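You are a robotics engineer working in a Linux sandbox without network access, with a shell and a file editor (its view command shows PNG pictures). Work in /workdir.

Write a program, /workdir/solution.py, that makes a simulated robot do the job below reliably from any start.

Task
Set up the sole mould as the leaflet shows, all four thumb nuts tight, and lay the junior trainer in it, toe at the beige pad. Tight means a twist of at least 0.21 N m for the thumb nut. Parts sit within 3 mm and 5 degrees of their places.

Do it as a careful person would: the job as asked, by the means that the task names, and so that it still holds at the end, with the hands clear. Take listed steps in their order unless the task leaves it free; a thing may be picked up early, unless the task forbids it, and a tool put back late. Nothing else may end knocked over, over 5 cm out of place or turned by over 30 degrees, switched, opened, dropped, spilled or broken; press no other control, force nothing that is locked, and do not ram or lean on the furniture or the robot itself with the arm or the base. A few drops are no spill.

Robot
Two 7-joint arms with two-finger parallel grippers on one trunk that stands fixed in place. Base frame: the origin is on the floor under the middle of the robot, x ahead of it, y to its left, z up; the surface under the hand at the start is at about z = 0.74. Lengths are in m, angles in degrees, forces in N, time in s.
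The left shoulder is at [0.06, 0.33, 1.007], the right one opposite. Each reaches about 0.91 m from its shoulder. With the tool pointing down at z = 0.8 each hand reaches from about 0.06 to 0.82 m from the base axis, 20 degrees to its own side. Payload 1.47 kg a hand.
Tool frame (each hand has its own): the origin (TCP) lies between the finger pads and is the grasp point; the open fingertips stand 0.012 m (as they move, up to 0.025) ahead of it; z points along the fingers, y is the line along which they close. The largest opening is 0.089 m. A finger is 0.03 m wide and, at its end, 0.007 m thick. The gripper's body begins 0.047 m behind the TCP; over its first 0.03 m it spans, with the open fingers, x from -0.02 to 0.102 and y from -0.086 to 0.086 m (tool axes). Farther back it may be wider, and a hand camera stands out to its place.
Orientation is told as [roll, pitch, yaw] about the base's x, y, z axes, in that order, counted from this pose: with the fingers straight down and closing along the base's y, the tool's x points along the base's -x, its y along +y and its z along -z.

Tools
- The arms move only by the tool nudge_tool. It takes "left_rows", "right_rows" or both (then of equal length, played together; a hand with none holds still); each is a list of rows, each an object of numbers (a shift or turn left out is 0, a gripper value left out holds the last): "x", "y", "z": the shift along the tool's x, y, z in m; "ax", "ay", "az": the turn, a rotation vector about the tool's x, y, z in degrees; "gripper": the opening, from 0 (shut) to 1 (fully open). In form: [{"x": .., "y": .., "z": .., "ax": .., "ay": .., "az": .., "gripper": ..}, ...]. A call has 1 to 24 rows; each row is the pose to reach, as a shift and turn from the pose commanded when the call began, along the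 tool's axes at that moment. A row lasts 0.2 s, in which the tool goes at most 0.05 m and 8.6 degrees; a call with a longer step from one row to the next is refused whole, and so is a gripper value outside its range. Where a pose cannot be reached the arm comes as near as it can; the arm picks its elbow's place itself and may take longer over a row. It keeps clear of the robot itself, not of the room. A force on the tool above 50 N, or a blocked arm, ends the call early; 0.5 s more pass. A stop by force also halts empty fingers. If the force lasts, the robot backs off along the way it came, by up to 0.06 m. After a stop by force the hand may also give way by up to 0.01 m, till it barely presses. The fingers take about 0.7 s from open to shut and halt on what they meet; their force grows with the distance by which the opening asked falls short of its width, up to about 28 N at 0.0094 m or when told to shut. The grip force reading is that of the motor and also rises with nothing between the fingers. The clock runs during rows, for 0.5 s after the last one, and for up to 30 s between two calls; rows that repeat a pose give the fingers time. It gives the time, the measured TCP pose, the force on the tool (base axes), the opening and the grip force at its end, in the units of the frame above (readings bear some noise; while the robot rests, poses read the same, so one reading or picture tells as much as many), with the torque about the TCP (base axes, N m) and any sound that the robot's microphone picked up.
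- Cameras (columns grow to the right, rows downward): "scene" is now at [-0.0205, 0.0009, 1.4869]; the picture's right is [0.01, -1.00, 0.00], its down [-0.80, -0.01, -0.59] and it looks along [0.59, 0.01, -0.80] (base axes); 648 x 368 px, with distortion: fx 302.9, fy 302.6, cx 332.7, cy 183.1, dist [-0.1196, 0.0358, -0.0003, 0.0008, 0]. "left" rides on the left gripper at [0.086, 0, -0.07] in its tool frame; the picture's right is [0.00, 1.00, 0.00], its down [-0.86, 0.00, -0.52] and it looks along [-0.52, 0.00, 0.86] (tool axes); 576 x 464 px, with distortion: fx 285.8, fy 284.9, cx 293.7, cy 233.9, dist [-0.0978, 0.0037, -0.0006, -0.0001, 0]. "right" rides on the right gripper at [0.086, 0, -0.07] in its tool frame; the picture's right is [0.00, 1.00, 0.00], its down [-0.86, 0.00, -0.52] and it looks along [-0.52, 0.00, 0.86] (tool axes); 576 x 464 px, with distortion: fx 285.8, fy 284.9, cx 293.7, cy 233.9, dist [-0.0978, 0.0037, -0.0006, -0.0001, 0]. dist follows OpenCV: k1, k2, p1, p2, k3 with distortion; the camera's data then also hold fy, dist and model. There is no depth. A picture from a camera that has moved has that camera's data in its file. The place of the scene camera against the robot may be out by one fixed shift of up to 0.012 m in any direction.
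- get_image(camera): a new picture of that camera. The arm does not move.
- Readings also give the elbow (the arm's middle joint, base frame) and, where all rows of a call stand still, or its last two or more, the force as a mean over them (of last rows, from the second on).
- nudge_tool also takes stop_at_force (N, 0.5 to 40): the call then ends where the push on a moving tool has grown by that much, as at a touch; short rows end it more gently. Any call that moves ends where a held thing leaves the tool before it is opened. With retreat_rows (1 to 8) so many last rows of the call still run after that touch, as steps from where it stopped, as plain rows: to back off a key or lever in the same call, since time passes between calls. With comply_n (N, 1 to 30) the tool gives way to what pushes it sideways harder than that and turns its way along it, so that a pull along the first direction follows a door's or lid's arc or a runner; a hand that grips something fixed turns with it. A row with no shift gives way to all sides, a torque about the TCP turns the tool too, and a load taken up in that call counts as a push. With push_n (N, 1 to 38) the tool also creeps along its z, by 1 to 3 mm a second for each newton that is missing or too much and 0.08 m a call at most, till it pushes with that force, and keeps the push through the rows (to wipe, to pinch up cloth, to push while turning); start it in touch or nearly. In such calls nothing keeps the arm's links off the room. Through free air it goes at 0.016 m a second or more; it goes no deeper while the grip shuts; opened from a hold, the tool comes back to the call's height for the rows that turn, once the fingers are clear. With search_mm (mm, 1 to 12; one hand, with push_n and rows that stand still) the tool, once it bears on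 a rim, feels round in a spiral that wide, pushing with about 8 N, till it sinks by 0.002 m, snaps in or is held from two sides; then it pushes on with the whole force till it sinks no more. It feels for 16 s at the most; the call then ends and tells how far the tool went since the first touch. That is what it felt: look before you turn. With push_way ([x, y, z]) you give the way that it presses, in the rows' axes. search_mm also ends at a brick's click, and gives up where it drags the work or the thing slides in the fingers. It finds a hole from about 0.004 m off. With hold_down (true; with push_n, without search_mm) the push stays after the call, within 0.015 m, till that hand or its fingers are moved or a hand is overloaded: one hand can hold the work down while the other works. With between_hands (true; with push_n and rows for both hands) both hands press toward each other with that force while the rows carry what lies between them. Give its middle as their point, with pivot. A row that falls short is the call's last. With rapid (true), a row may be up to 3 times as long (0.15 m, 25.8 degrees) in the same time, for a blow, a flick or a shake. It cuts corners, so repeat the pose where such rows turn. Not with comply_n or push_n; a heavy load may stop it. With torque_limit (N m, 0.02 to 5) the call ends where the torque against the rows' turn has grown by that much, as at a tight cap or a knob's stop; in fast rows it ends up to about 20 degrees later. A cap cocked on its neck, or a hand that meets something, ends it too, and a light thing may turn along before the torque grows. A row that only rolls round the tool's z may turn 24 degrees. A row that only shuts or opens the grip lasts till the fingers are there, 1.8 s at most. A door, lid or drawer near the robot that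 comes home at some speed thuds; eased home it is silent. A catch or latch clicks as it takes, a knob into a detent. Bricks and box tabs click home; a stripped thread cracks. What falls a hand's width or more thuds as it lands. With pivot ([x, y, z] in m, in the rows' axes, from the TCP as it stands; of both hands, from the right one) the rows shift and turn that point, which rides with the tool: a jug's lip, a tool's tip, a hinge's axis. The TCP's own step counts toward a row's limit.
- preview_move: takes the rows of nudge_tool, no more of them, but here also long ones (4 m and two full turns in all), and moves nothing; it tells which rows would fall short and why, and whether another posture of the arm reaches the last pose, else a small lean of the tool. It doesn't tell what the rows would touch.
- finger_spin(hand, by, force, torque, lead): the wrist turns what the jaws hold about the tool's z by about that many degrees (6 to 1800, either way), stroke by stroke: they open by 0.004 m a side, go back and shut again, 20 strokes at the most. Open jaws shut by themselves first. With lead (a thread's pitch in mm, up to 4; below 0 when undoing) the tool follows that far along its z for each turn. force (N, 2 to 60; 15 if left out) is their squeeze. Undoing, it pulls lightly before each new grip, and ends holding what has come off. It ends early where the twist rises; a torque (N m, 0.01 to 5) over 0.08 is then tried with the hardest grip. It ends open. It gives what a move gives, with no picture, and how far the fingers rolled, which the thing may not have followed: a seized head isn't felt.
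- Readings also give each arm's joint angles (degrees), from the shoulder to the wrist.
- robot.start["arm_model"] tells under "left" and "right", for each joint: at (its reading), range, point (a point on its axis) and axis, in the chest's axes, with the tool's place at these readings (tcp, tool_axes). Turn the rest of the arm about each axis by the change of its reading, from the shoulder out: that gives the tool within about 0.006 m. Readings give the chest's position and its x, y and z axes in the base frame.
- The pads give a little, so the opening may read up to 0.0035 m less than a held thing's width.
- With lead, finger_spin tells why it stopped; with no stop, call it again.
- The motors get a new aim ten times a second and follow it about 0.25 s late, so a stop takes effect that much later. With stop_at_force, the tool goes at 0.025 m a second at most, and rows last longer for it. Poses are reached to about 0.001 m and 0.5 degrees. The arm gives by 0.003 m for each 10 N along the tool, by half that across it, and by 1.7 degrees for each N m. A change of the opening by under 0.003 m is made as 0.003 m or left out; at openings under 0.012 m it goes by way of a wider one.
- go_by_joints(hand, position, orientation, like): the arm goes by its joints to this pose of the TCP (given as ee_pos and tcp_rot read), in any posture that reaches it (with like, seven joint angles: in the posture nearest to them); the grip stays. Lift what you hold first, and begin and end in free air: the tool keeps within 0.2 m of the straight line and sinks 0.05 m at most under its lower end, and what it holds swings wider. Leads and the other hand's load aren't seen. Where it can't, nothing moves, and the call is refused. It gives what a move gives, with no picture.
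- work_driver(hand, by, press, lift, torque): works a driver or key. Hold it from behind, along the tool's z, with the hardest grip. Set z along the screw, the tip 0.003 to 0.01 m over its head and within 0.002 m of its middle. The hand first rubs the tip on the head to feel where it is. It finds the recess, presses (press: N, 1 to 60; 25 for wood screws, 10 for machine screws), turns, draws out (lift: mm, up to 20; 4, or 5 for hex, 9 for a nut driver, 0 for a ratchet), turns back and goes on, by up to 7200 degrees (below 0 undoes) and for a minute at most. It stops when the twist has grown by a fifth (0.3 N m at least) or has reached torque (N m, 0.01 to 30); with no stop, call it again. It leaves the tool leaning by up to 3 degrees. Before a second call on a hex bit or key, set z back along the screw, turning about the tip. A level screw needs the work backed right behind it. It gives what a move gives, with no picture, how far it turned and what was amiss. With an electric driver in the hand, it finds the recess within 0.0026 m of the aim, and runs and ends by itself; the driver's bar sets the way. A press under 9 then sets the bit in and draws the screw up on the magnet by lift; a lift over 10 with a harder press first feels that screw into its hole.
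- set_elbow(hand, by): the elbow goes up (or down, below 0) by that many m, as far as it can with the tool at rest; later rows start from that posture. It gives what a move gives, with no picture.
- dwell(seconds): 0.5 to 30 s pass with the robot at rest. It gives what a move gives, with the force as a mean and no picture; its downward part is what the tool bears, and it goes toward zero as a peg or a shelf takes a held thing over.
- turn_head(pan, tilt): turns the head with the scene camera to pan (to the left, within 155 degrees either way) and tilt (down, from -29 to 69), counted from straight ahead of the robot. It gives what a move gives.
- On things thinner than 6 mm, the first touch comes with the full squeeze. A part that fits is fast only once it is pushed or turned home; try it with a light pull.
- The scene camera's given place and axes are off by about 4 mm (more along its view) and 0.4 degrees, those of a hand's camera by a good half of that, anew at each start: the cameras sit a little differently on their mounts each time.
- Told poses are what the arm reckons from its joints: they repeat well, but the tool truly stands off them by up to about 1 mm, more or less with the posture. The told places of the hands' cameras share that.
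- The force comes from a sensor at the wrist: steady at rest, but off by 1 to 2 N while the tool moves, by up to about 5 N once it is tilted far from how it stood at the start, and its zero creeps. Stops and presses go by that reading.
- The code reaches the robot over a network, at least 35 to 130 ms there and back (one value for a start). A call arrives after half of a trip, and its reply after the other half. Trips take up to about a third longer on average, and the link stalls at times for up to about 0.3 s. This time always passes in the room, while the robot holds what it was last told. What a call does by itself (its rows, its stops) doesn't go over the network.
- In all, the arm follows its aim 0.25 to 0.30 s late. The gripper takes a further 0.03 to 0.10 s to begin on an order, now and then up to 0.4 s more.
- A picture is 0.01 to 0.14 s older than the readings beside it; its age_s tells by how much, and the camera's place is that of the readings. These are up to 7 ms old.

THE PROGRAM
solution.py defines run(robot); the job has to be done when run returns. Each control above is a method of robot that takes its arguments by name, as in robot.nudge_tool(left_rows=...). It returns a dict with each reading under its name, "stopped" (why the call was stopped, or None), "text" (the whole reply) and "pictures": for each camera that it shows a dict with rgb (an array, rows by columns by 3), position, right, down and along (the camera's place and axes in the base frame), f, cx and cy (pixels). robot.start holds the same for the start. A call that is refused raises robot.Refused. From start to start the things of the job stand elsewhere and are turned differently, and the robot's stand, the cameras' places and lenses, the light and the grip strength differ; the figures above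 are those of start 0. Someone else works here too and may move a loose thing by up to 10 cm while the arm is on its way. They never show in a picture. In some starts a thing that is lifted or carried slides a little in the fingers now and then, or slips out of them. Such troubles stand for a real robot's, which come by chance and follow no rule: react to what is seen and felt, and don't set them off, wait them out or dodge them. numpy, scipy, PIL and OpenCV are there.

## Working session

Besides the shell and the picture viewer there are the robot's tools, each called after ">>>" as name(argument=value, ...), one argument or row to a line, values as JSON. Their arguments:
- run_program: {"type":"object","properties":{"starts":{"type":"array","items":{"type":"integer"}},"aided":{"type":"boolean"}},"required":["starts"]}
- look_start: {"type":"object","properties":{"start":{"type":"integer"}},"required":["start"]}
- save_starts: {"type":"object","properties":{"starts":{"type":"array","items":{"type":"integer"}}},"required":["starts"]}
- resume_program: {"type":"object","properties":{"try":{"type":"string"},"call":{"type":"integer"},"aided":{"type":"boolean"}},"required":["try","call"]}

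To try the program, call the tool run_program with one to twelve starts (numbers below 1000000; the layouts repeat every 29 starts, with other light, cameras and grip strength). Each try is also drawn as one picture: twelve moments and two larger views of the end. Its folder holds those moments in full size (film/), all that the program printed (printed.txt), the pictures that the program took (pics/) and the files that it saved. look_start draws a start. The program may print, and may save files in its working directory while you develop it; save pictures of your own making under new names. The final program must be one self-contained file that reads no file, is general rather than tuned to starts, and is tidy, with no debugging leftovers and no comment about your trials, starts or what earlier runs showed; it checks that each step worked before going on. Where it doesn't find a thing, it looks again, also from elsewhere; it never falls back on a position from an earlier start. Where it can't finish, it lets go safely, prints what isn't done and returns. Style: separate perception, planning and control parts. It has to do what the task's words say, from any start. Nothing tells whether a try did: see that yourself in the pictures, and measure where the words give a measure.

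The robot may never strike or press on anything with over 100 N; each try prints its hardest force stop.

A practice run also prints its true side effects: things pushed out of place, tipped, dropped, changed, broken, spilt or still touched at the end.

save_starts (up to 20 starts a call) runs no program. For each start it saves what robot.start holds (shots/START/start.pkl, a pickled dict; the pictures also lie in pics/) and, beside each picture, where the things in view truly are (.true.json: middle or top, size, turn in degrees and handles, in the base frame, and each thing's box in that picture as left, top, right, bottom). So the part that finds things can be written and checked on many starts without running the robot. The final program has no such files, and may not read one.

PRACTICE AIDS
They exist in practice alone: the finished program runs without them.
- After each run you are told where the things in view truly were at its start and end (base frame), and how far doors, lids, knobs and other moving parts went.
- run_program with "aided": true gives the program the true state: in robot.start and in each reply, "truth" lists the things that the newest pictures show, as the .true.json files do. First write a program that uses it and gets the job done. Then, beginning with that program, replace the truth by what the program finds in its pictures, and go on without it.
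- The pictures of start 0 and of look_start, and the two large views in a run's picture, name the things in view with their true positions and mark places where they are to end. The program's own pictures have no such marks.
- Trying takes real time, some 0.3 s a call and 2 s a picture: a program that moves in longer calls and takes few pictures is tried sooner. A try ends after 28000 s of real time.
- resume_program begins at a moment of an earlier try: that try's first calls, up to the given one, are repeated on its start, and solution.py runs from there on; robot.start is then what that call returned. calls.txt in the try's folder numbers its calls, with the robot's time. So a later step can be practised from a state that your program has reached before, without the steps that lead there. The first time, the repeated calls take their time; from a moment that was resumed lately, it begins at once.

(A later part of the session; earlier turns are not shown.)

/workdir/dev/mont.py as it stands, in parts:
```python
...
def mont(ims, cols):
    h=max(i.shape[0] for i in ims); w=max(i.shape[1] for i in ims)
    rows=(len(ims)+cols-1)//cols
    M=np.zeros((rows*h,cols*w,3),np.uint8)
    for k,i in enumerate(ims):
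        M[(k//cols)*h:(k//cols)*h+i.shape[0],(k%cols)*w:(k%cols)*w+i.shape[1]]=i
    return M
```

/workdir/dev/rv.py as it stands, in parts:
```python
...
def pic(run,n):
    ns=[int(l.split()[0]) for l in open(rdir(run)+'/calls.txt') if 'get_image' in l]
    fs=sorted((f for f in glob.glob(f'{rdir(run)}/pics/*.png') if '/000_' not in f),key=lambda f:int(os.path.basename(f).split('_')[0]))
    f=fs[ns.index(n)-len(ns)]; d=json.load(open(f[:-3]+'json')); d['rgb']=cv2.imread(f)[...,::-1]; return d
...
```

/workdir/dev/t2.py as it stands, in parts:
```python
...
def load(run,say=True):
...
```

```bash
cd /workdir/dev; cat parts/f_control.py parts/g_job.py
```

```text
# ======================================================================================
# Control
# ======================================================================================

ROW_NAMES = ("x", "y", "z", "ax", "ay", "az")
MOST_ROWS = 24
TOUCH = 4.5             # N, ends a guarded move
TIGHTENING = (0.3, 0.3, 0.28, 0.28, 0.26, 0.26, 0.25, 0.25)     # N m; less each time for fingers that slip


class Mishap(Exception):
    """A step went wrong in a way that a new look and another try may put right."""


class Arm:
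    """One arm with its gripper and camera."""

    def __init__(self, robot, hand):
        self.robot, self.hand, self.readings = robot, hand, robot.start
        self.aim = self.pose          # the pose last commanded
        self.mount = np.eye(4)        # the camera's true pose against its told one
        self.table_colour = None

    def reading(self, name):
        return np.asarray(self.readings[f"{self.hand}_{name}"], float)

    @property
    def pose(self):
        rotation = Rotation.from_euler("xyz", self.reading("tcp_rot"), degrees=True).as_matrix()
        return make_pose(self.reading("ee_pos"), rotation @ HAND_DOWN)

    @property
    def opening(self):
        return float(self.reading("gripper_width"))

    @property
    def gripping(self):
        """Whether there is anything between fingers that were told to shut."""
        return self.opening > 0.004

    @property
    def roll(self):
        """The wrist's roll, counted on the same side of its seam as the last joint."""
        joint = -side_of(self.hand) * self.reading("joint angles")[6]
        return joint + wrap(posture(self.hand, self.aim)[2] - joint)

    def twist(self, point):
        """The torque on the tool about the upright line through the point."""
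        return (self.reading("ft_torque") + np.cross(self.pose[:3, 3] - point, self.reading("force")))[2]

    def look(self):
        picture = self.robot.get_image(camera=self.hand)["pictures"][self.hand]
        return View(picture, self.opening, self.mount, self.table_colour)

    def look_from(self, pose):
        self.move(pose)
        return self.look()

    def _rows(self, poses, opening):
        steps = [inverse(self.aim) @ pose for pose in poses]
        grip = {} if opening is None else {"gripper": float(np.clip(opening / FULL_OPENING, 0, 1))}
        rows = [dict(zip(ROW_NAMES, np.r_[step[:3, 3], turn_vector(step)].tolist()), **grip) for step in steps]
        return {f"{self.hand}_rows": rows}

    def follow(self, poses, opening=None, **options):
        """Plays the poses as rows and tells whether the tool got to the last."""
        for first in range(0, len(poses), MOST_ROWS):
            batch = poses[first:first + MOST_ROWS]
            self.readings = self.robot.nudge_tool(**self._rows(batch, opening), **options)
            if self.readings["stopped"]:
                self.aim = self.pose
                return False
            distance, angle = gap(self.pose, batch[-1])
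            self.aim = blend(batch[-1], self.pose, 0.3 / max(1, distance / 0.002))
            if distance > 0.008 or angle > 4:
                return False
        return True

    def move(self, *goals, opening=None):
        return self.follow(sweep(self.hand, [self.aim, *goals], self.roll), opening)

    def slide(self, goal, step, opening=None, **options):
        """A straight move in rows no longer than the step."""
        return self.follow(line(self.aim, goal, step), opening, **options)

    def feel(self, goal, step, force=TOUCH):
        """A straight move that ends at a touch."""
        return self.slide(goal, step, stop_at_force=force)

    def grip(self, opening):
        self.follow([self.aim], opening)

    def travel(self, goal, points, obstacles, opening=None):
        """Takes the points on the tool over the obstacles to the goal."""
        if not self.follow(route(self.hand, self.aim, goal, self.roll, points, obstacles), opening):
            raise Mishap(f"the {self.hand} arm did not get through ({self.readings['stopped']})")

    def lift_elbow(self):
        """In free air, brings an elbow that has swung far aside back over the arm."""
        joints = self.reading("joint angles")
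        if abs(joints[2]) > 55:
            offset = self.pose[:3, 3] - SHOULDERS[self.hand]
            inward = -side_of(self.hand) * np.degrees(np.arctan2(offset[1], offset[0]))
            with suppress(self.robot.Refused):
                self.readings = self.robot.go_by_joints(
                    hand=self.hand, position=self.reading("ee_pos").tolist(),
                    orientation=self.reading("tcp_rot").tolist(), like=[inward, 0, 0, 90, 0, 80, 0])
                self.aim = self.pose


class Load:
    """A thing in an arm's grip."""

    def __init__(self, arm, plan):
        self.arm, self.thing = arm, plan.thing
        self.width = arm.opening if plan.grip.skew else plan.grip.width
        miss = inverse(arm.pose) @ plan.pick      # closing fingers take up all of it but that along the pads
        miss = make_pose(miss[:3, 3] * (1, 0, 1), turn(turn_vector(miss) * (0, 1, 0)))
        self.hold = self.taken = miss @ inverse(plan.grip.pose)       # the thing's pose in the tool frame

    @property
    def pose(self):
        return self.arm.pose @ self.hold

    @property
    def held(self):
        return self.arm.gripping and abs(self.arm.opening - self.width) < 0.004 + 0.15 * self.width

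    @property
    def grip(self):
        return Grip(inverse(self.hold), self.width)

    @property
    def points(self):
        return np.vstack([gripper_points(self.width), apply(self.hold, self.thing.shape.underside)])

    def tool_for(self, pose):
        return pose @ inverse(self.hold)

    def measure(self):
        """Sees how the thing sits between the fingers, and tells whether it has slid."""
        tool, squash = self.arm.pose, max(99 - 100 * self.arm.opening / self.width, 0)
        seen, slid = find_held(self.thing.shape, tool @ self.taken, tool, self.arm.look(), squash)
        if not self.held or seen.support < 0.4:
            raise Mishap(f"the {self.thing.shape.name} is not in the fingers as it was taken")
        self.hold, self.thing.pose = inverse(tool) @ seen.pose, seen.pose
        if slid:
            self.taken = self.hold
        return slid

    def carry(self, pose, obstacles):
        """Takes the thing to a place above the pose from which it can go straight down."""
        points = self.points
        self.arm.travel(lifted_clear(self.tool_for(pose), points, obstacles), points, obstacles)

    def lower(self, goal, entry):
        """Lowers the thing along its guides, giving way to them, and tells how high above the goal it ends."""
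        arm, idle, stalls = self.arm, self.arm.reading("force"), 0
        while True:
            before = self.pose[2, 3] - goal[2, 3]
            arm.follow([raised(arm.aim, z - before) for z in descent(before, entry)], stop_at_force=TOUCH)
            height, push = self.pose[2, 3] - goal[2, 3], (arm.reading("force") - idle) * (1, 1, 0)
            stalls += before - height < 0.003
            if stalls == 3 or not self.held or not max(1.8, self.thing.shape.give) * MM < height < entry:
                return height
            arm.slide(shifted(arm.aim, unit(push) * 0.0007 * min(np.linalg.norm(push), 1) + UP * 0.001), 0.002)

    def insert(self, goal, entry):
        """Puts the thing over its guides and down; where it lands on them, it tries a little aside."""
        across = self.tool_for(goal)[:3, 1]
        along = np.cross(across, UP)
        for x, y in ((0, 0), (1, 0), (-1, 0), (0, 1), (0, -1), (2, 0), (-2, 0), (0, 0)):
            aside = 0.0011 * (x * along + y * across)
            self.arm.slide(self.tool_for(shifted(goal, aside + UP * (entry + HOVER))), 0.01)
            height = self.lower(goal, entry)
            self.measure()
            if max(height, stray(self.thing.shape, self.pose, goal) - 0.002) < max(entry - 0.005, 0.003):
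                return
            if height > entry + 0.004:
                break
            self.arm.slide(raised(self.arm.aim, entry + HOVER - height), 0.01)
        raise Mishap(f"the {self.thing.shape.name} does not go in")

    def let_go(self):
        """Opens the fingers a little and draws them straight up."""
        self.thing.pose = self.pose
        self.arm.grip(max(self.width, self.arm.opening) + RELEASE)
        self.arm.slide(within_reach(self.arm.hand, raised(self.arm.aim, 0.045)), 0.015)


class Spinner:
    """Turns a nut down its stud with the fingers."""

    def __init__(self, arm, stud, strokes, opening):
        self.arm, self.stud, self.strokes, self.opening = arm, stud, strokes, opening
        self.angle = 0.0        # of the hand, from the start of a stroke
        self.turned = 0.0       # of the nut, in all

    def nut_pose(self, further=0.0):
        sunk = min((self.turned + further) / 360 * THREAD_PITCH, (THREAD_START - NUT_DOWN) * MM)
        return raised(self.stud, -sunk)

    def _tool(self, angle, further=0.0):
        return self.nut_pose(further) @ flat_pose(0, 0, 0, -angle) @ self.strokes.grip.pose

    def _swing(self, by, gripping, pace, **options):
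        """Turns the hand about the stud at so many degrees a row and tells whether it got all the way."""
        pace = min(pace, 7.5) if self.strokes.grip.lean else pace
        steps = np.linspace(0, by, int(abs(by) / pace) + 2)[1:]
        done = self.arm.follow([self._tool(self.angle + step, step * gripping) for step in steps],
                               rapid=bool(pace > 8), **options)
        reached = -yaw_of(inverse(self.stud) @ self.arm.aim @ inverse(self.strokes.grip.pose))
        made = by / 2 + wrap(reached - self.angle - by / 2)
        self.angle += made
        self.turned += made * gripping
        return done

    def _new_grip(self, squeeze):
        """Opens, goes back by whole flats of the nut and closes again; gives the idle torque reading."""
        self.arm.grip(self.opening)
        self._swing(-30 * ((self.angle + 5) // 30), gripping=False, pace=20)
        idle = self.arm.twist(self.stud[:3, 3])
        self.arm.grip(squeeze)
        return idle

    def engage(self):
        return self.arm.feel(self._tool(0.0), 0.004)

    def run_down(self):
        """Turns with a light grip until the nut bears on the plate."""
        while self.turned < 3600:
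            self._new_grip(self.strokes.grip.width - 0.006)
            free = self._swing(self.strokes.length - self.angle, gripping=True, pace=20, torque_limit=0.1)
            if not free and self.turned > 1500:
                return True
        return False

    def draw_tight(self):
        """Turns on slowly with the hardest grip, until two fresh grips have each met the full torque."""
        met = 0
        for torque in TIGHTENING:
            idle = self._new_grip(0)
            eased = max(idle - self.arm.twist(self.stud[:3, 3]), 0.0)
            by = min(self.strokes.length - self.angle, 60)
            met += not self._swing(by, gripping=True, pace=3, torque_limit=float(torque + eased)) and self.arm.gripping
            if met == 2:
                return True
        return False

    def leave(self):
        self.arm.grip(self.opening)
        self.arm.slide(within_reach(self.arm.hand, raised(self.arm.aim, 0.04)), 0.015)


# ======================================================================================
# The job
# ======================================================================================


class Stuck(Exception):
    """The job cannot go on."""


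class Job:
    def __init__(self, robot):
        self.arms = {hand: Arm(robot, hand) for hand in HANDS}
        self.scene = None
        self.load = None
        self.tight = set()

    def do(self):
        self.survey()
        for shape in STOCK:
            self.search(shape)
        for step in MOULD_STEPS + [NUT_SEATS]:
            self.fill(step)
        for seat in NUT_SEATS:
            self.tighten(seat)
        self.fill(TRAINER_SEATS)

    # ---- getting about

    def go(self, arm, pose, opening=None):
        """Takes an empty hand to the pose, or as far above it as is clear."""
        obstacles = self.scene.obstacles() if self.scene else []
        points = np.vstack([gripper_points(arm.opening), gripper_points(opening or arm.opening)])
        arm.travel(within_reach(arm.hand, lifted_clear(pose, points, obstacles)), points, obstacles, opening)

    def park(self, arm):
        if gap(arm.pose, parking_pose(arm.hand))[0] > 0.02:
            self.go(arm, parking_pose(arm.hand))
            arm.lift_elbow()

    def use(self, hand):
        """The arm of this hand, with the other one out of its way."""
        for arm in self.arms.values():
            if arm.hand != hand or abs(arm.reading("joint angles")[2]) > 70:
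                self.park(arm)
        return self.arms[hand]

    # ---- looking

    def survey(self):
        """Looks the table over with both hands, and sets each camera right against the mould."""
        views, moulds = [], {}
        for hand in HANDS:
            arm = self.use(hand)
            wide = [arm.look_from(pose) for pose in survey_poses(hand)]
            arm.table_colour = np.median([view.table_colour for view in wide], axis=0)
            rough = (moulds.get(HANDS[0]) or self.seek_mould(arm, wide)).pose
            close = [arm.look_from(pose) for pose in calibration_poses(hand, apply(rough, UP * MOULD.top))]
            useful = [view for view in wide + close if judge(MOULD, rough, [view]).shown > 0.55]
            arm.mount, moulds[hand] = calibrate(useful, rough)
            if moulds[hand].support < FAIR_SUPPORT:
                raise Stuck("the mould could not be measured")
            for view in wide:
                view.pose = view.told @ arm.mount
            views += wide
        self.scene = Scene(views, moulds)

    @staticmethod
    def seek_mould(arm, views):
        elsewhere = (arm.look_from(camera_above(x, y, 0.38, 90 * side_of(arm.hand)))
                     for x, y in ((0.6, 0.02), (0.55, -0.12), (0.5, 0.25)))
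        for view in itertools.chain(views[::-1], elsewhere):
            if mould := find_mould(view):
                return mould
        raise Stuck("the mould was not found")

    def look_round(self, hand, poses):
        """Pictures from those of the poses that the hand gets to."""
        for pose in poses:
            arm = self.use(hand)
            with suppress(Mishap):
                self.go(arm, pose, FULL_OPENING)
            yield arm.look()

    def search(self, shape, last_seen=None, seats=()):
        """Looks for missing things of this shape: where one was last seen, then all over the table."""
        hands = sorted(HANDS, key=lambda hand: last_seen is not None and last_seen[1] * side_of(hand) < 0)
        tours = [] if last_seen is None else [(hands[0], search_poses(hands[0], last_seen))]
        tours += [(hand, table_poses(hand, close)) for close in (False, True) for hand in hands]
        for hand, poses in tours:
            for view in self.look_round(hand, itertools.takewhile(lambda _: self.scene.missing(shape), poses)):
                self.scene.check_seats(view, hand, seats)
                self.scene.take_in([view])

    # ---- moving the parts

    def fill(self, step):
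        """Brings things of one kind into all the seats of this step."""
        shape, barred, last_seen = step[0].shape, set(), None
        for _ in range(2 * len(step) + 8):
            self.search(shape, last_seen, step)
            empty = [seat for seat in step if seat not in self.scene.fitted]
            if not empty:
                return
            rolls = {hand: arm.roll for hand, arm in self.arms.items()}
            plan = plan_transfer(self.scene, empty, rolls, barred)
            if not plan:
                raise Stuck(f"no {shape.name} was found that a hand can take")
            try:
                self.transfer(plan, empty if plan.seat in empty else [plan.seat], barred)
            except Mishap:
                self.empty_hand()
            last_seen = plan.thing.place * (1, 1, 0) + UP * TABLE_Z
        raise Stuck(f"a {shape.name} could not be put in")

    def transfer(self, plan, seats, barred):
        """One try at taking a thing to a seat; a grip that does not come off is barred."""
        arm, way = self.use(plan.hand), (plan.hand, plan.thing, plan.grip)
        plan = self.close_in(arm, plan, seats)
        barred.add(way)
        if not plan:
            raise Mishap("there is no room for that grip")
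        self.take(arm, plan)
        barred.discard(way)
        seat, goal = self.bring(seats)
        self.load.insert(goal, seat.entry)
        if self.release(goal) and seat.entry:
            self.scene.fit(plan.thing, seat, goal)

    def close_in(self, arm, plan, seats):
        """Brings the open fingers just above the thing, looking on the way; gives the plan as it then is."""
        thing = plan.thing
        for back in (0.06, 0.0):
            above = lifted_clear(plan.pick, gripper_points(plan.opening), self.scene.obstacles())
            self.go(arm, above @ make_pose((0, 0, -back)), plan.opening)
            believed = thing.pose
            self.scene.check_up(arm.look(), thing, self.scene.moulds[arm.hand][2, 3])
            if thing not in self.scene.loose or gap(thing.pose, believed)[0] > 0.008:
                raise Mishap(f"the {thing.shape.name} has been moved")
            plan = plan_grip(self.scene, arm.hand, thing, plan.grip, seats, arm.roll)
            if not plan:
                break
        return plan

    def take(self, arm, plan):
        above = raised(plan.pick, arm.aim[2, 3] - plan.pick[2, 3])
        arm.move(above, opening=plan.opening)
        if arm.feel(plan.pick, 0.004) or arm.pose[2, 3] - plan.pick[2, 3] < 0.002:
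            arm.grip(0)
        load = Load(arm, plan)
        if not load.held or arm.opening > plan.opening - 0.003:
            arm.grip(plan.opening)
            arm.slide(above, 0.01)
            raise Mishap(f"the fingers did not close on the {plan.thing.shape.name}")
        self.load = load
        if not arm.slide(raised(arm.aim, LIFT), 0.012) or not load.held:
            raise Mishap(f"the {plan.thing.shape.name} did not come up")

    def bring(self, seats):
        """Carries the load over the best of the seats, as it is held."""
        load, arm = self.load, self.load.arm
        for _ in range(3):
            put = plan_put(self.scene, arm.hand, load.thing, load.grip, seats, arm.roll)
            if not put:
                break
            _, seat, goal = put
            load.carry(raised(goal, seat.entry + HOVER), self.scene.obstacles(without=load.thing))
            if not load.measure():
                return seat, goal
        raise Mishap(f"the {load.thing.shape.name} cannot be put in as it is held")

    def release(self, pose):
        """Lets the load go and tells whether it rests in this pose; if not, finds out where it is."""
        load, self.load = self.load, None
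        load.let_go()
        thing, views = load.thing, [load.arm.look()]
        seen = find_resting(thing.shape, pose, views)
        if not seen:
            views += self.look_round(load.arm.hand, search_poses(load.arm.hand, thing.place))
            seen = find_about(thing.shape, thing.pose, views)
        thing.pose = seen.pose
        if seen.support < FAIR_SUPPORT:
            self.scene.loose.remove(thing)
        return seen.support >= FAIR_SUPPORT and stray(thing.shape, seen.pose, pose) < 0.0045

    def empty_hand(self):
        """Lays what the hand still holds on the table, or else notes that it has gone."""
        load = self.load
        if not load:
            return
        arm, thing, pose = load.arm, load.thing, load.thing.pose
        with suppress(Mishap):
            if arm.gripping and (put := plan_set_down(self.scene, arm.hand, thing, load.grip, arm.roll)):
                pose = put[2]
                load.carry(pose, self.scene.obstacles(without=thing))
                load.lower(pose, 0.0)
        self.release(pose)

    # ---- the nuts

    def tighten(self, seat):
        """Runs the nut down its stud stroke by stroke and draws it tight."""
        strokes = plan_strokes(self.scene, seat)
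        if not strokes:
            raise Stuck("no hand can turn one of the thumb nuts")
        arm, nut = self.use(strokes.hand), self.scene.fitted[seat]
        opening = strokes.grip.width + 0.008
        stud = self.scene.moulds[arm.hand] @ seat.pose @ flat_pose(0, 0, 0, strokes.heading)
        self.go(arm, stud @ strokes.grip.pose, opening)
        spinner = Spinner(arm, stud, strokes, opening)
        if spinner.engage() and spinner.run_down() and spinner.draw_tight():
            self.tight.add(seat)
        spinner.leave()
        nut.pose = spinner.nut_pose()
        if seat not in self.tight:
            raise Stuck("a thumb nut could not be tightened")

    def withdraw(self):
        self.empty_hand()
        for arm in self.arms.values():
            with suppress(Mishap):
                self.park(arm)

    def left_to_do(self):
        fitted = self.scene.fitted if self.scene else {}
        undone = [f"{seat.shape.name} not in place" for step in MOULD_STEPS + [NUT_SEATS, TRAINER_SEATS]
                  for seat in step if seat not in fitted]
        return undone + ["thumb nut not tight" for seat in NUT_SEATS if seat not in self.tight]


def run(robot):
    job = Job(robot)
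    try:
        job.do()
    except (Stuck, Mishap, robot.Refused) as trouble:
        print(f"Stopped: {trouble}.")
    job.withdraw()
    undone = job.left_to_do()
    print("Not done: " + ", ".join(dict.fromkeys(undone)) + "." if undone else "The mould is set up and the trainer lies in it.")
```

```bash
cd /workdir/dev; cat log.py; echo ------; cat skip.py; echo -----; cat lg.sh; echo ----; cat t22.py; echo ----; cat rv.py; echo ---; cat ed.py; cat build.py; ls /workdir; ls /workdir/tries | tail -30
```

```text
# ---- DEV LOGGING (not part of the final program)
import time as _t, pickle as _pk, traceback as _tb, os as _os, base64 as _b64, zlib as _z
np.set_printoptions(precision=2,suppress=True,linewidth=220)
_F=open('log.txt','w'); _S={'n':0,'t':0,'truth':{}, 'job':None}
def L(*a): print('[%d %.0fs]'%(_S['n'],_S['t']),*a,file=_F,flush=True)
def _pp(P): return '%s yaw %.1f tilt %.1f'%(P[:3,3]*1000,yaw_of(P),tilt_of(P))
def _dd(A,B): return '%s %s'%((B[:3,3]-A[:3,3])*1000,turn_vector(B[:3,:3]@A[:3,:3].T))
class _R:
    def __init__(s,r): s.r=r; s.start=r.start; s.Refused=r.Refused
    def __getattr__(s,name):
        def f(**k):
            try: out=getattr(s.r,name)(**k)
            except s.Refused as e:
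                _S['n']+=1; L('REFUSED',name,str(e)[:300]); raise
            _S['n']+=1; _S['t']=out.get('time',_S['t'])
            if name=='get_image':
                _S['last']=out.get('truth')
                for t in out.get('truth') or []:
                    if 'centre' in t: _S['truth'].setdefault(t['name'],[]).append((_S['n'],t['centre'],t.get('yaw'),t.get('tilt')))
            elif name!='preview_move':
                h='left' if 'left_rows' in k or k.get('hand')=='left' else 'right'
                rows=k.get(h+'_rows',[]); snd={a:b for a,b in out.items() if 'sound' in a or 'heard' in a or 'microphone' in a}
                _S['n']>1100 and _mi(Exception(),'long'); L('   .',name[:5],h[0],len(rows),{a:b for a,b in k.items() if 'rows' not in a and a!='hand'} or '',np.array(out[h+'_ee_pos'])*1000,'F',out[h+'_force'],'T',out[h+'_ft_torque'],'w',out[h+'_gripper_width'],out[h+'_finger_force'],'j',np.round(out[h+'_joint angles']).astype(int),('STOP '+out['stopped'][:150]) if out['stopped'] else '',('SOUND %s'%snd) if snd else '')
            return out
        return f
_NM={'sole pad':'brown sole pad'}
def _true(sh,P):
    c=apply(P,UP*sh.top/2); T=[t for t in _S.get('last') or [] if t['name']==_NM.get(sh.name,sh.name) and 'centre' in t]
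    if not T: return ''
    t=min(T,key=lambda t:np.linalg.norm(c-t['centre'])); p=360/max(1,sh.symmetry)
    return 'vs truth %s %.1f tilt %s'%((c-t['centre'])*1000,(yaw_of(P)-t['yaw']+p/2)%p-p/2,t.get('tilt'))
def _wrap(owner,name,post=None,pre=None):
    f=owner[name] if isinstance(owner,dict) else getattr(owner,name)
    def g(*a,**k):
        t=_t.process_time(); c=pre(*a,**k) if pre else None
        r=f(*a,**k)
        if post: post(r,c,_t.process_time()-t,*a,**k)
        return r
    if isinstance(owner,dict): owner[name]=g
    else: setattr(owner,name,g)
_G=globals(); _REC=[]
def _rec(kind,shape,view,**k): _REC.append(dict(kind=kind,n=_S['n'],shape=shape.name,pose=view.pose,told=view.told,colour=view.table_colour,opening=_S['opening'],truth=_S.get('last'),**k))
_wrap(Arm,'look',lambda r,c,dt,arm:_S.update(opening=arm.opening))
_wrap(_G,'find_held',lambda r,c,dt,sh,e,tool,v,q:(_rec('held',sh,v,expected=e,tool=tool,got=r[0].pose),L('  held',sh.name,'SLID' if r[1] else '','sup %.2f shown %.2f'%(r[0].support,r[0].shown),np.array(r[0].warp),'d(tool)',_dd(inverse(tool)@e,inverse(tool)@r[0].pose),_true(sh,r[0].pose),'%.1fs'%dt)))
def _rest(r,c,dt,sh,e,v):
    if _S.get('seats'): return
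    _rec('near',sh,v[0],expected=e,got=r.pose if r else e); L('  rest',sh.name,*(('sup %.2f shown %.2f'%(r.support,r.shown),'d',_dd(e,r.pose)) if r else ('NONE',)),'goal',_true(sh,e))
_wrap(_G,'find_resting',_rest)
_wrap(Scene,'check_seats',lambda *a:_S.update(seats=0),lambda *a:_S.update(seats=1))
_wrap(_G,'find_about',lambda r,c,dt,sh,e,v:(_rec('about',sh,v[-1],expected=e,got=r.pose),L('  ABOUT',sh.name,'sup %.2f shown %.2f'%(r.support,r.shown),'d',_dd(e,r.pose),_true(sh,r.pose),'%.1fs'%dt)))
_wrap(Scene,'check_up',lambda r,c,dt,s,v,t,f:(_rec('check',t.shape,v,expected=c[0],got=t.pose),L('  check',t.shape.name,'d',_dd(c[0],t.pose),'sup %.2f'%judge(t.shape,t.pose,[v]).support,_true(t.shape,t.pose),'LOST %s'%[x.shape.name for x in c[1] if x not in s.loose] if any(x not in s.loose for x in c[1]) else '','%.1fs'%dt)),lambda s,v,t,f:(t.pose,list(s.loose)))
_wrap(Scene,'take_in',lambda r,c,dt,s,*a,**k:L('  take_in',[(x.shape.name,_pp(x.pose),round(x.support,2)) for x in s.loose if x not in c] if c else len(s.loose),'missing',{sh.name:s.missing(sh) for sh in STOCK if s.missing(sh)},'%.1fs'%dt),lambda s,*a,**k:list(s.loose))
_wrap(_G,'calibrate',lambda r,c,dt,v,m:L('calib',len(v),r[0][:3,3]*1000,turn_vector(r[0]),_pp(r[1].pose),'%.2f'%r[1].support,'%.1fs'%dt))
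def _state(job):
    sc=job.scene; seats_=[s for st in MOULD_STEPS+[NUT_SEATS,TRAINER_SEATS] for s in st]
    odd=lambda t:(t.shape.name,t.shape.colour,t.shape.height,t.shape.outline,t.shape.bulk,t.pose)
    return dict(moulds=sc.moulds,mould=sc.fixtures[0].pose,fix=[odd(t) for t in sc.fixtures[1:]],rails=[odd(t) for t in sc.rails],table=sc.table,
      loose=[(t.shape.name,t.pose) for t in sc.loose],fitted=[(seats_.index(s),t.pose) for s,t in sc.fitted.items()],tight=[seats_.index(s) for s in job.tight],
      arms={h:(a.mount,a.table_colour) for h,a in job.arms.items()})
def _scene(d):
    sc=Scene.__new__(Scene); seats_=[s for st in MOULD_STEPS+[NUT_SEATS,TRAINER_SEATS] for s in st]; m={s.name:s for s in STOCK}
    odd=lambda n,c,h,o,b,p:Sighting(Shape(n,c,h,o,bulk=b),p)
    sc.moulds=d['moulds']; sc.fixtures=[Sighting(MOULD,d['mould'])]+[odd(*x) for x in d['fix']]; sc.rails=[odd(*x) for x in d['rails']]
    sc.table=d['table']; sc.grid=level_grid((0.3,-0.7),(1.0,0.7),0.004,TABLE_Z)
    sc.loose=[Sighting(m[n],p) for n,p in d['loose']]; sc.fitted={seats_[k]:Sighting(seats_[k].shape,p) for k,p in d['fitted']}
    return sc,{seats_[k] for k in d['tight']}
_ST={}; _MV=[]
_wrap(Arm,'_rows',lambda r,c,dt,a,poses,o:_MV.append(dict(n=_S['n']+1,hand=a.hand,aim=a.aim,before=a.pose,last=poses[-1],rows=len(poses),stopped=a.readings['stopped'])))
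def _snap(*a,**k):
    _ST[_S['n']]=_state(_S['job']); _pk.dump(_ST,open('states.pkl','wb')); _pk.dump(_REC,open('rec.pkl','wb')); _pk.dump(_MV,open('moves.pkl','wb'))
def _plan(p,c,dt,sc,seats_,*a,**kw):
    if not p: return L('PLAN none',seats_[0].shape.name)
    L('PLAN',p.thing.shape.name,p.hand,'at %s lean %d skew %d cost %.1f open +%.0f'%((p.grip.pose[:2,3]*1000).round(),p.grip.lean,p.grip.skew,p.cost,(p.opening-p.grip.width)*1000),_pp(p.thing.pose),'->',_pp(p.goal),'' if p.seat in seats_ else 'RELAY','%.1fs'%dt)
_wrap(_G,'plan_transfer',_plan,_snap)
_wrap(_G,'plan_strokes',lambda r,c,dt,*a:L('STROKES',r and (r.hand,r.grip.lean,r.heading,r.length),'%.1fs'%dt),_snap)
_wrap(Load,'lower',lambda r,c,dt,s,g,e:L('  lower from',c,'to %.1f of %.1f'%(r*1000,e*1000),_dd(g,s.pose)),lambda s,g,e:_dd(g,s.pose))
_wrap(Spinner,'leave',lambda r,c,dt,s:L('  nut turned %.0f'%s.turned))
class _Abort(BaseException): pass
_MOST=10
def _mi(s,*a):
    Exception.__init__(s,*a); L('MISHAP',*a); _S.setdefault('mis',[]).append((_S['n'],a[0][:60]))
    if len(_S['mis'])>_MOST or _S['n']>1000: raise _Abort()
Mishap.__init__=_mi
_wrap(Job,'__init__',lambda r,c,dt,s,*a:_S.update(job=s))
_run=run
def run(robot):
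    t=_t.time(); L('cpus',_os.cpu_count())
    try: _run(_R(robot))
    except BaseException: L(_tb.format_exc()); print(_tb.format_exc()[-400:])
    if _S['job'].scene: _snap()
    _pk.dump(_S['truth'],open('truth.pkl','wb'))
    L('END'); print('t=%.0f calls %d cpu %.0f'%(_S['t'],_S['n'],_t.process_time()),[(n,m[4:40]) for n,m in _S.get('mis',[])[:8]])
------
# dev: skip a step that fails so that later ones are seen
_fill=Job.fill
def _fill2(self,step):
    try: _fill(self,step)
    except Stuck as e: L('STUCK',e); print('STUCK',e)
Job.fill=_fill2
-----
#!/bin/bash
# lg.sh RUN FROM TO [all]
f=/workdir/runs/$1/log.txt
awk -F'[][ ]' -v a=$2 -v b=$3 '$2>=a && $2<=b' $f | { if [ -z "$4" ]; then grep -v '    \. '; else cat; fi; } | sed -E 's/ +/ /g; s/\[ /[/g; s/ \]/]/g; s/ [0-9]+s\]/]/; s/ 0\.[0-9]s$//; s/np.float64//g; s/stop_at_force/saf/; s/the force on the tool changed by as much as was asked.*/force/; s/\. nudge/./' | cut -c1-${W:-190}
----
from rv import *; import time
import sol; src=open('log.py').read(); exec(src[src.index('def _scene'):src.index('_ST={}')])
from t5 import simulate
def first_scene(run,k=0): return _scene(list(pickle.load(open(rdir(run)+'/states.pkl','rb')).values())[k])[0]
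if __name__=='__main__':
  for run in sys.argv[1:]:
    print(run); simulate(first_scene(run),say=False)
----
from t_det import *; from mont import mont; import glob, os
np.set_printoptions(precision=2,suppress=True,linewidth=200)
SH={s.name:s for s in list(STOCK)+[MOULD]}
def rdir(run): return glob.glob(f'/workdir/runs/{run}*')[0] if not os.path.isdir(f'/workdir/runs/{run}') else f'/workdir/runs/{run}'
def pic(run,n):
    ns=[int(l.split()[0]) for l in open(rdir(run)+'/calls.txt') if 'get_image' in l]
    fs=sorted((f for f in glob.glob(f'{rdir(run)}/pics/*.png') if '/000_' not in f),key=lambda f:int(os.path.basename(f).split('_')[0]))
    f=fs[ns.index(n)-len(ns)]; d=json.load(open(f[:-3]+'json')); d['rgb']=cv2.imread(f)[...,::-1]; return d
def recs(run): return pickle.load(open(f'{rdir(run)}/rec.pkl','rb'))
def view(run,r):
    v=View(pic(run,r['n']),r['opening'],table_colour=r['colour']); v.told=r['told']; v.pose=r['pose']; return v
def crop(v,S,size=330,extra=(),pad=1.5):
    uv=v.project(apply(S[0].pose,S[0].shape.edges[:,:3])); uv=uv[uv[:,0]>-90]; lo,hi=np.maximum(uv.min(0),0),np.minimum(uv.max(0),(576,464))
    c=(lo+hi)/2; h=max((hi-lo).max()/2*pad,30); h=min(h,260); sc=size/2/h
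    A=np.array([[sc,0,size/2-c[0]*sc],[0,sc,size/2-c[1]*sc]])
    im=cv2.warpAffine(np.clip(v.image,0,255).astype(np.uint8)[...,::-1],A,(size,size),flags=cv2.INTER_CUBIC)
    for s,col in zip(S,[(0,0,255),(0,255,0),(255,0,255)]):
        e=s.shape.edges_from(apply(inverse(s.pose),v.pose[:3,3]),True); P=apply(s.pose,e[:,:3])
        for u,w in v.project(P)[v.shows(P)]@A[:,:2].T+A[:,2]: cv2.circle(im,(int(u*16),int(w*16)),14,col,-1,16,4)
    return im
def show(run,ns,size=400,cols=4):
    R={r['n']:r for r in recs(run)}; ims=[]
    for n in ns:
        r=R[n]; v=view(run,r); im=crop(v,[Sighting(SH[r['shape']],r['got']),Sighting(SH[r['shape']],r['expected'])],size)
        cv2.putText(im,'%d %s'%(n,r['kind']),(4,16),0,0.55,(255,255,0),1); ims.append(im)
    cv2.imwrite('/workdir/tmp/a.png',mont(ims,cols))
if __name__=='__main__': show(sys.argv[1],[int(x) for x in sys.argv[2:]],size=int(os.environ.get('SZ',400)),cols=int(os.environ.get('C',4)))
---
def sub(f,a,b,n=1):
    import glob
    p=glob.glob('/workdir/dev/parts/'+f+'_*')[0] if len(f)==1 else '/workdir/dev/'+f; s=open(p).read(); assert s.count(a)>=1,(f,a); assert n==0 or s.count(a)==n,(f,a,s.count(a)); open(p,'w').write(s.replace(a,b))
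def between(f,a,b,new):
    import glob
    p=glob.glob('/workdir/dev/parts/'+f+'_*')[0] if len(f)==1 else '/workdir/dev/'+f; s=open(p).read(); assert s.count(a)==1,(a,s.count(a)); i=s.index(a); j=s.index(b,i+1) if b else len(s); open(p,'w').write(s[:i]+new+s[j:])
import glob,sys
src=''.join(open(f).read() for f in sorted(glob.glob('/workdir/dev/parts/*.py')))
open('/workdir/dev/sol.py','w').write(src.rstrip()+'\n')
if len(sys.argv)>1:
    extra=''.join('\n\n'+open('/workdir/dev/'+f).read() for f in sys.argv[1:] if f!='final')
    open('/workdir/solution.py','w').write(src.rstrip()+'\n'+extra)
dev
pics
runs
shots
solution.py
start0
tmpls: cannot access '/workdir/tries': No such file or directory
```

```bash
cd /workdir; ls runs; ls start0/pics; python3 - <<'E'
import json
d=json.load(open('/workdir/shots/0/pics/000_scene.true.json'))
for t in (d if isinstance(d,list) else d.get('things',d)): print(t)
E
```

```text
002_start1
004_start0
005_start0
006_start0
007_start1
007_start13
007_start20
007_start9
008_start0
008_start13
009_start0
009_start1
009_start13
009_start5
010_start0
010_start1
010_start13
010_start2
010_start5
010_start9
011_start0
011_start10
011_start11
011_start13
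011_start20
011_start3
011_start4
011_start6
011_start7
011_start8
000_left.json
000_left.png
000_right.json
000_right.png
000_scene.json
000_scene.png
{'name': 'brown sole pad', 'centre': [0.495, -0.24, 0.745], 'size': [0.073, 0.219, 0.01], 'yaw': -90.0, 'tilt': 0, 'foot_top_z': [0.74, 0.75], 'box': [404, 160, 435, 222]}
{'name': 'wall block', 'centre': [0.766, 0.233, 0.752], 'size': [0.022, 0.034, 0.024], 'yaw': 3.0, 'tilt': 0, 'foot_top_z': [0.74, 0.764], 'box': [269, 119, 279, 129]}
{'name': 'wall block', 'centre': [0.767, 0.29, 0.752], 'size': [0.022, 0.034, 0.024], 'yaw': -146.0, 'tilt': 0, 'foot_top_z': [0.74, 0.764], 'box': [251, 118, 262, 130]}
{'name': 'wall block', 'centre': [0.889, 0.321, 0.752], 'size': [0.022, 0.034, 0.024], 'yaw': -23.0, 'tilt': 0, 'foot_top_z': [0.74, 0.764]}
{'name': 'wall block', 'centre': [0.502, 0.534, 0.752], 'size': [0.022, 0.034, 0.024], 'yaw': -100.0, 'tilt': 0, 'foot_top_z': [0.74, 0.764], 'box': [160, 177, 174, 191]}
{'name': 'wall block', 'centre': [0.351, 0.391, 0.752], 'size': [0.022, 0.034, 0.024], 'yaw': -170.0, 'tilt': 0, 'foot_top_z': [0.74, 0.764], 'box': [189, 222, 206, 234]}
{'name': 'wall block', 'centre': [0.833, 0.401, 0.752], 'size': [0.022, 0.034, 0.024], 'yaw': -77.0, 'tilt': 0, 'foot_top_z': [0.74, 0.764]}
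{'name': 'slotted cover', 'centre': [0.759, -0.054, 0.744], 'size': [0.03, 0.172, 0.009], 'yaw': 175.0, 'tilt': 0, 'foot_top_z': [0.74, 0.749], 'box': [330, 123, 380, 133]}
{'name': 'slotted cover', 'centre': [0.623, -0.115, 0.744], 'size': [0.03, 0.172, 0.009], 'yaw': -102.0, 'tilt': 0, 'foot_top_z': [0.74, 0.749], 'box': [367, 137, 382, 178]}
{'name': 'yellow side pad', 'centre': [0.419, -0.109, 0.765], 'size': [0.018, 0.132, 0.05], 'yaw': -99.0, 'tilt': 0, 'foot_top_z': [0.74, 0.79], 'box': [372, 183, 384, 233]}
{'name': 'yellow side pad', 'centre': [0.433, -0.17, 0.765], 'size': [0.018, 0.132, 0.05], 'yaw': -87.0, 'tilt': 0, 'foot_top_z': [0.74, 0.79], 'box': [392, 179, 409, 229]}
{'name': 'grey heel pad', 'centre': [0.397, 0.288, 0.761], 'size': [0.116, 0.102, 0.042], 'yaw': 179.0, 'tilt': 0, 'foot_top_z': [0.74, 0.782], 'box': [212, 192, 259, 236]}
{'name': 'beige toe pad', 'centre': [0.599, 0.27, 0.761], 'size': [0.116, 0.102, 0.042], 'yaw': -138.0, 'tilt': 0, 'foot_top_z': [0.74, 0.782], 'box': [230, 138, 277, 181]}
{'name': 'heel clamp plate', 'centre': [0.441, 0.424, 0.755], 'size': [0.116, 0.102, 0.006], 'yaw': -92.0, 'tilt': 0, 'foot_top_z': [0.752, 0.758], 'box': [173, 185, 218, 217]}
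{'name': 'toe clamp plate', 'centre': [0.637, 0.567, 0.743], 'size': [0.116, 0.102, 0.006], 'yaw': -27.0, 'tilt': 0, 'foot_top_z': [0.74, 0.746], 'box': [152, 138, 195, 171]}
{'name': 'junior trainer', 'centre': [0.575, -0.391, 0.791], 'size': [0.082, 0.228, 0.101], 'yaw': -59.0, 'tilt': 0, 'foot_top_z': [0.74, 0.841], 'box': [435, 140, 499, 197]}
```

View /workdir/start0/pics/000_scene.png

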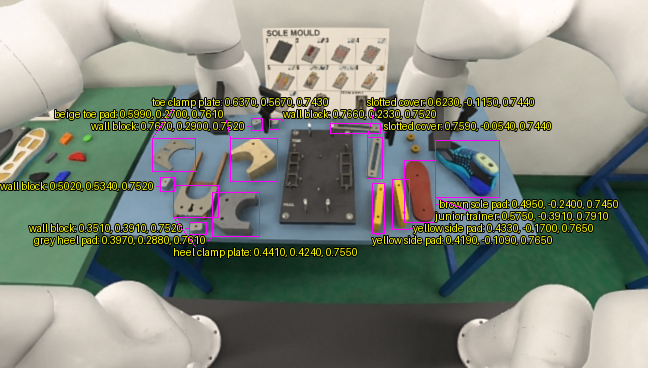

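```bash
cd /workdir/dev; grep -n "PLAN junior" ../runs/011_start0/log.txt | head -3; n=$(grep "PLAN junior" ../runs/011_start0/log.txt | head -1 | sed -E 's/^\[([0-9]+).*/\1/'); W=200 ./lg.sh 011_start0 $n $((n+22)) all; ls ../runs/011_start0 ../runs/011_start0/film; for s in 0 6 10 11 13; do grep "PLAN junior" ../runs/011_start$s/log.txt | head -1 | cut -c1-220; done
```

```text
634:[597 1102s] PLAN junior trainer right at [  0. -40.] lean 0 skew 0 cost 0.3 open +15 [ 574.67 -389.27  740.07] yaw -58.7 tilt 0.0 -> [554.55  60.83 767.8 ] yaw -90.0 tilt 0.1  0.0s
646:[607 1119s] PLAN junior trainer right at [  0. -38.] lean -8 skew 0 cost 0.3 open +15 [ 574.34 -389.35  739.4 ] yaw -59.2 tilt 0.0 -> [554.55  60.83 767.8 ] yaw -90.0 tilt 0.1  0.0s
657:[616 1130s] PLAN junior trainer right at [  0. -42.] lean 8 skew 0 cost 0.3 open +15 [ 573.51 -388.09  739.29] yaw -57.1 tilt 0.0 -> [554.55  60.83 767.8 ] yaw -90.0 tilt 0.1  0.0s
[597] . l 3 [406.3 30.4 874.8] F [0.2, 0.3, -0.2] T [-0.03, 0.02, 0.01] w 0.0357 0.0 j [30 5 11 128 -1 48 126] 
[597] nut turned 2286
[597] PLAN junior trainer right at [0. -40.] lean 0 skew 0 cost 0.3 open +15 [574.67 -389.27 740.07] yaw -58.7 tilt 0.0 -> [554.55 60.83 767.8] yaw -90.0 tilt 0.1
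[598] . l 18 [509.7 559.5 1030.2] F [0.4, 0.1, -0.4] T [-0.02, 0.05, 0.02] w 0.0357 0.0 j [0 6 -28 101 3 74 -2] 
[599] . r 12 [541.5 -409.8 931.7] F [-0.1, -0.2, 0.3] T [0.02, 0.01, 0.01] w 0.0617 0.0 j [-9 6 0 116 0 58 -40] 
[600] check junior trainer d [0.11 -0.13 -0.59] [-0.03 0.03 -0.49] sup 0.90 vs truth [-0.22 1.6 -1.38] -0.2 tilt 0
[601] . r 6 [540.7 -410.2 870.5] F [0.0, -0.1, 0.3] T [0.01, 0.01, 0.01] w 0.0617 0.0 j [-9 10 0 121 0 49 -40] 
[602] check junior trainer d [-0.44 0.06 -0.07] [0. -0.01 -0.] sup 0.90 vs truth [-0.67 1.65 -1.45] -0.2 tilt 0
[603] . r 1 [540.6 -410.1 870.7] F [-0.2, -0.1, 0.4] T [0.02, -0.01, 0.01] w 0.0617 0.1 j [-9 10 0 121 0 49 -40] 
[604] . r 8 {'saf': 4.5} [540.1 -409.9 839.] F [-0.2, -0.2, 0.4] T [0.03, -0.01, 0.01] w 0.0617 0.0 j [-10 13 0 123 0 44 -41] 
[605] . r 1 [540.9 -410.9 841.8] F [-0.4, -2.6, 5.9] T [0.03, 0.12, 0.0] w 0.0264 28.1 j [-10 13 0 123 0 44 -40] 
[606] . r 1 [540.9 -410.9 841.7] F [-0.1, -0.2, 0.1] T [0.03, 0.01, 0.01] w 0.0608 0.1 j [-10 13 0 123 0 44 -40] 
[607] . r 4 [540.1 -409.4 870.2] F [-0.2, -0.2, 0.2] T [0.02, -0.02, 0.0] w 0.0608 0.1 j [-10 10 0 122 0 48 -40] 
[607] MISHAP the fingers did not close on the junior trainer
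[607] PLAN junior trainer right at [0. -38.] lean -8 skew 0 cost 0.3 open +15 [574.34 -389.35 739.4] yaw -59.2 tilt 0.0 -> [554.55 60.83 767.8] yaw -90.0 tilt 0.1
[608] . r 6 [548.2 -404.3 931.7] F [0.0, -0.5, 0.3] T [0.07, 0.01, -0.01] w 0.0608 0.0 j [-7 11 0 108 -6 67 -35] 
[609] check junior trainer d [-0.95 1.39 0.01] [0. -0. 2.27] sup 0.91 vs truth [-0.62 1.04 -1.43] 0.0 tilt 0
[610] . r 6 [540.6 -408.3 871.9] F [-0.2, -0.4, 0.6] T [0.06, -0.02, 0.01] w 0.0608 0.1 j [-7 14 0 114 -6 58 -36] 
[611] check junior trainer d [0.11 -0.13 -0.13] [-0.01 0.01 -0.09] sup 0.92 vs truth [-0.5 0.91 -1.56] -0.1 tilt 0
[612] . r 1 [541.7 -409. 872.5] F [-0.3, -0.6, 0.4] T [0.08, -0.04, 0.0] w 0.0608 0.1 j [-7 14 0 114 -6 58 -36] 
[613] . r 8 {'saf': 4.5} [541.1 -408.7 840.4] F [0.0, -0.5, 0.6] T [0.08, 0.0, 0.0] w 0.0608 0.1 j [-7 17 0 116 -7 53 -36] 
[614] . r 1 [541.4 -409.2 843.2] F [0.0, -2.0, 6.2] T [0.05, 0.04, 0.03] w 0.026 26.0 j [-7 17 0 116 -7 53 -36] 
[615] . r 1 [541.1 -408.8 843.1] F [-0.2, -0.4, 0.4] T [0.06, -0.03, 0.0] w 0.0617 0.0 j [-7 16 0 117 -7 53 -35] 
[616] . r 4 [540.9 -409.1 871.3] F [0.0, -0.6, 0.2] T [0.09, 0.02, 0.0] w 0.0617 0.1 j [-8 14 0 115 -6 58 -37] 
[616] MISHAP the fingers did not close on the junior trainer
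[616] PLAN junior trainer right at [0. -42.] lean 8 skew 0 cost 0.3 open +15 [573.51 -388.09 739.29] yaw -57.1 tilt 0.0 -> [554.55 60.83 767.8] yaw -90.0 tilt 0.1
[617] . r 7 [531.7 -415.6 930.4] F [0.0, 0.1, -0.1] T [-0.01, 0.01, 0.0] w 0.0617 0.0 j [-12 0 -1 125 8 50 -50] 
[618] check junior trainer d [-1.45 1.1 0.45] [-0. 0. 2.65] sup 0.94 vs truth [-0.95 1.01 -1.11] -0.4 tilt 0
[619] . r 6 [538. -411.1 871.9] F [-0.1, -0.2, 0.4] T [0.02, 0.02, 0.01] w 0.0617 0.0 j [-12 7 0 127 9 41 -54] 
../runs/011_start0:
calls.txt
film
film.png
log.txt
moves.pkl
pics
printed.txt
rec.pkl
solution.py
states.pkl
truth.pkl

../runs/011_start0/film:
00_0s.png
01_41s.png
02_96s.png
03_140s.png
04_203s.png
05_285s.png
06_443s.png
07_611s.png
08_796s.png
09_935s.png
10_1093s.png
11_1239s.png
[597 1102s] PLAN junior trainer right at [  0. -40.] lean 0 skew 0 cost 0.3 open +15 [ 574.67 -389.27  740.07] yaw -58.7 tilt 0.0 -> [554.55  60.83 767.8 ] yaw -90.0 tilt 0.1  0.0s
[586 1067s] PLAN junior trainer right at [  0. -40.] lean 0 skew 0 cost 0.7 open +15 [ 498.92 -472.02  740.02] yaw 145.5 tilt 0.0 -> [555.24   8.66 766.94] yaw -90.0 tilt 0.1  0.1s
[626 1074s] PLAN junior trainer right at [  0. -40.] lean 0 skew 0 cost 0.8 open +15 [ 580.26 -332.17  739.84] yaw 97.5 tilt 0.0 -> [554.93 108.61 765.08] yaw -90.0 tilt 0.1  0.0s
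[604 1096s] PLAN junior trainer right at [  0. -40.] lean 0 skew 0 cost 0.3 open +15 [ 491.8  -483.41  739.98] yaw 178.0 tilt 0.1 -> [554.23   9.36 767.65] yaw -90.1 tilt 0.1  0.0s
[698 1286s] PLAN junior trainer right at [  0. -40.] lean 0 skew 0 cost 1.1 open +15 [ 576.92 -422.31  740.  ] yaw 27.2 tilt 0.0 -> [605.74  59.62 767.82] yaw -90.0 tilt 0.0  0.1s
```

```bash
cd /workdir/dev; cat > t30.py <<'E'
from rv import *
run=sys.argv[1]; ims=[]
for n in sys.argv[2:]:
    im=pic(run,int(n))['rgb'][...,::-1].copy(); cv2.putText(im,n,(4,16),0,0.55,(255,255,0),1); ims.append(im)
cv2.imwrite('/workdir/tmp/a.png',mont(ims,int(os.environ.get('C',2))))
E
python3 t30.py 011_start0 600 602; ls ../runs/011_start0/pics | head -30; cat ../runs/011_start0/printed.txt | head -60
```

```text
000_left.json
000_left.png
000_right.json
000_right.png
000_scene.json
000_scene.png
007_left.json
007_left.png
010_left.json
010_left.png
012_left.json
012_left.png
016_left.json
016_left.png
019_left.json
019_left.png
021_left.json
021_left.png
024_left.json
024_left.png
026_left.json
026_left.png
030_right.json
030_right.png
032_right.json
032_right.png
035_right.json
035_right.png
039_right.json
039_right.png
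STUCK a junior trainer could not be put in
Not done: junior trainer not in place.
t=1239 calls 690 cpu 38 [(607, 'fingers did not close on the junior '), (616, 'fingers did not close on the junior '), (625, 'fingers did not close on the junior '), (634, 'fingers did not close on the junior '), (643, 'fingers did not close on the junior '), (652, 'fingers did not close on the junior '), (661, 'fingers did not close on the junior '), (671, 'fingers did not close on the junior ')]
```

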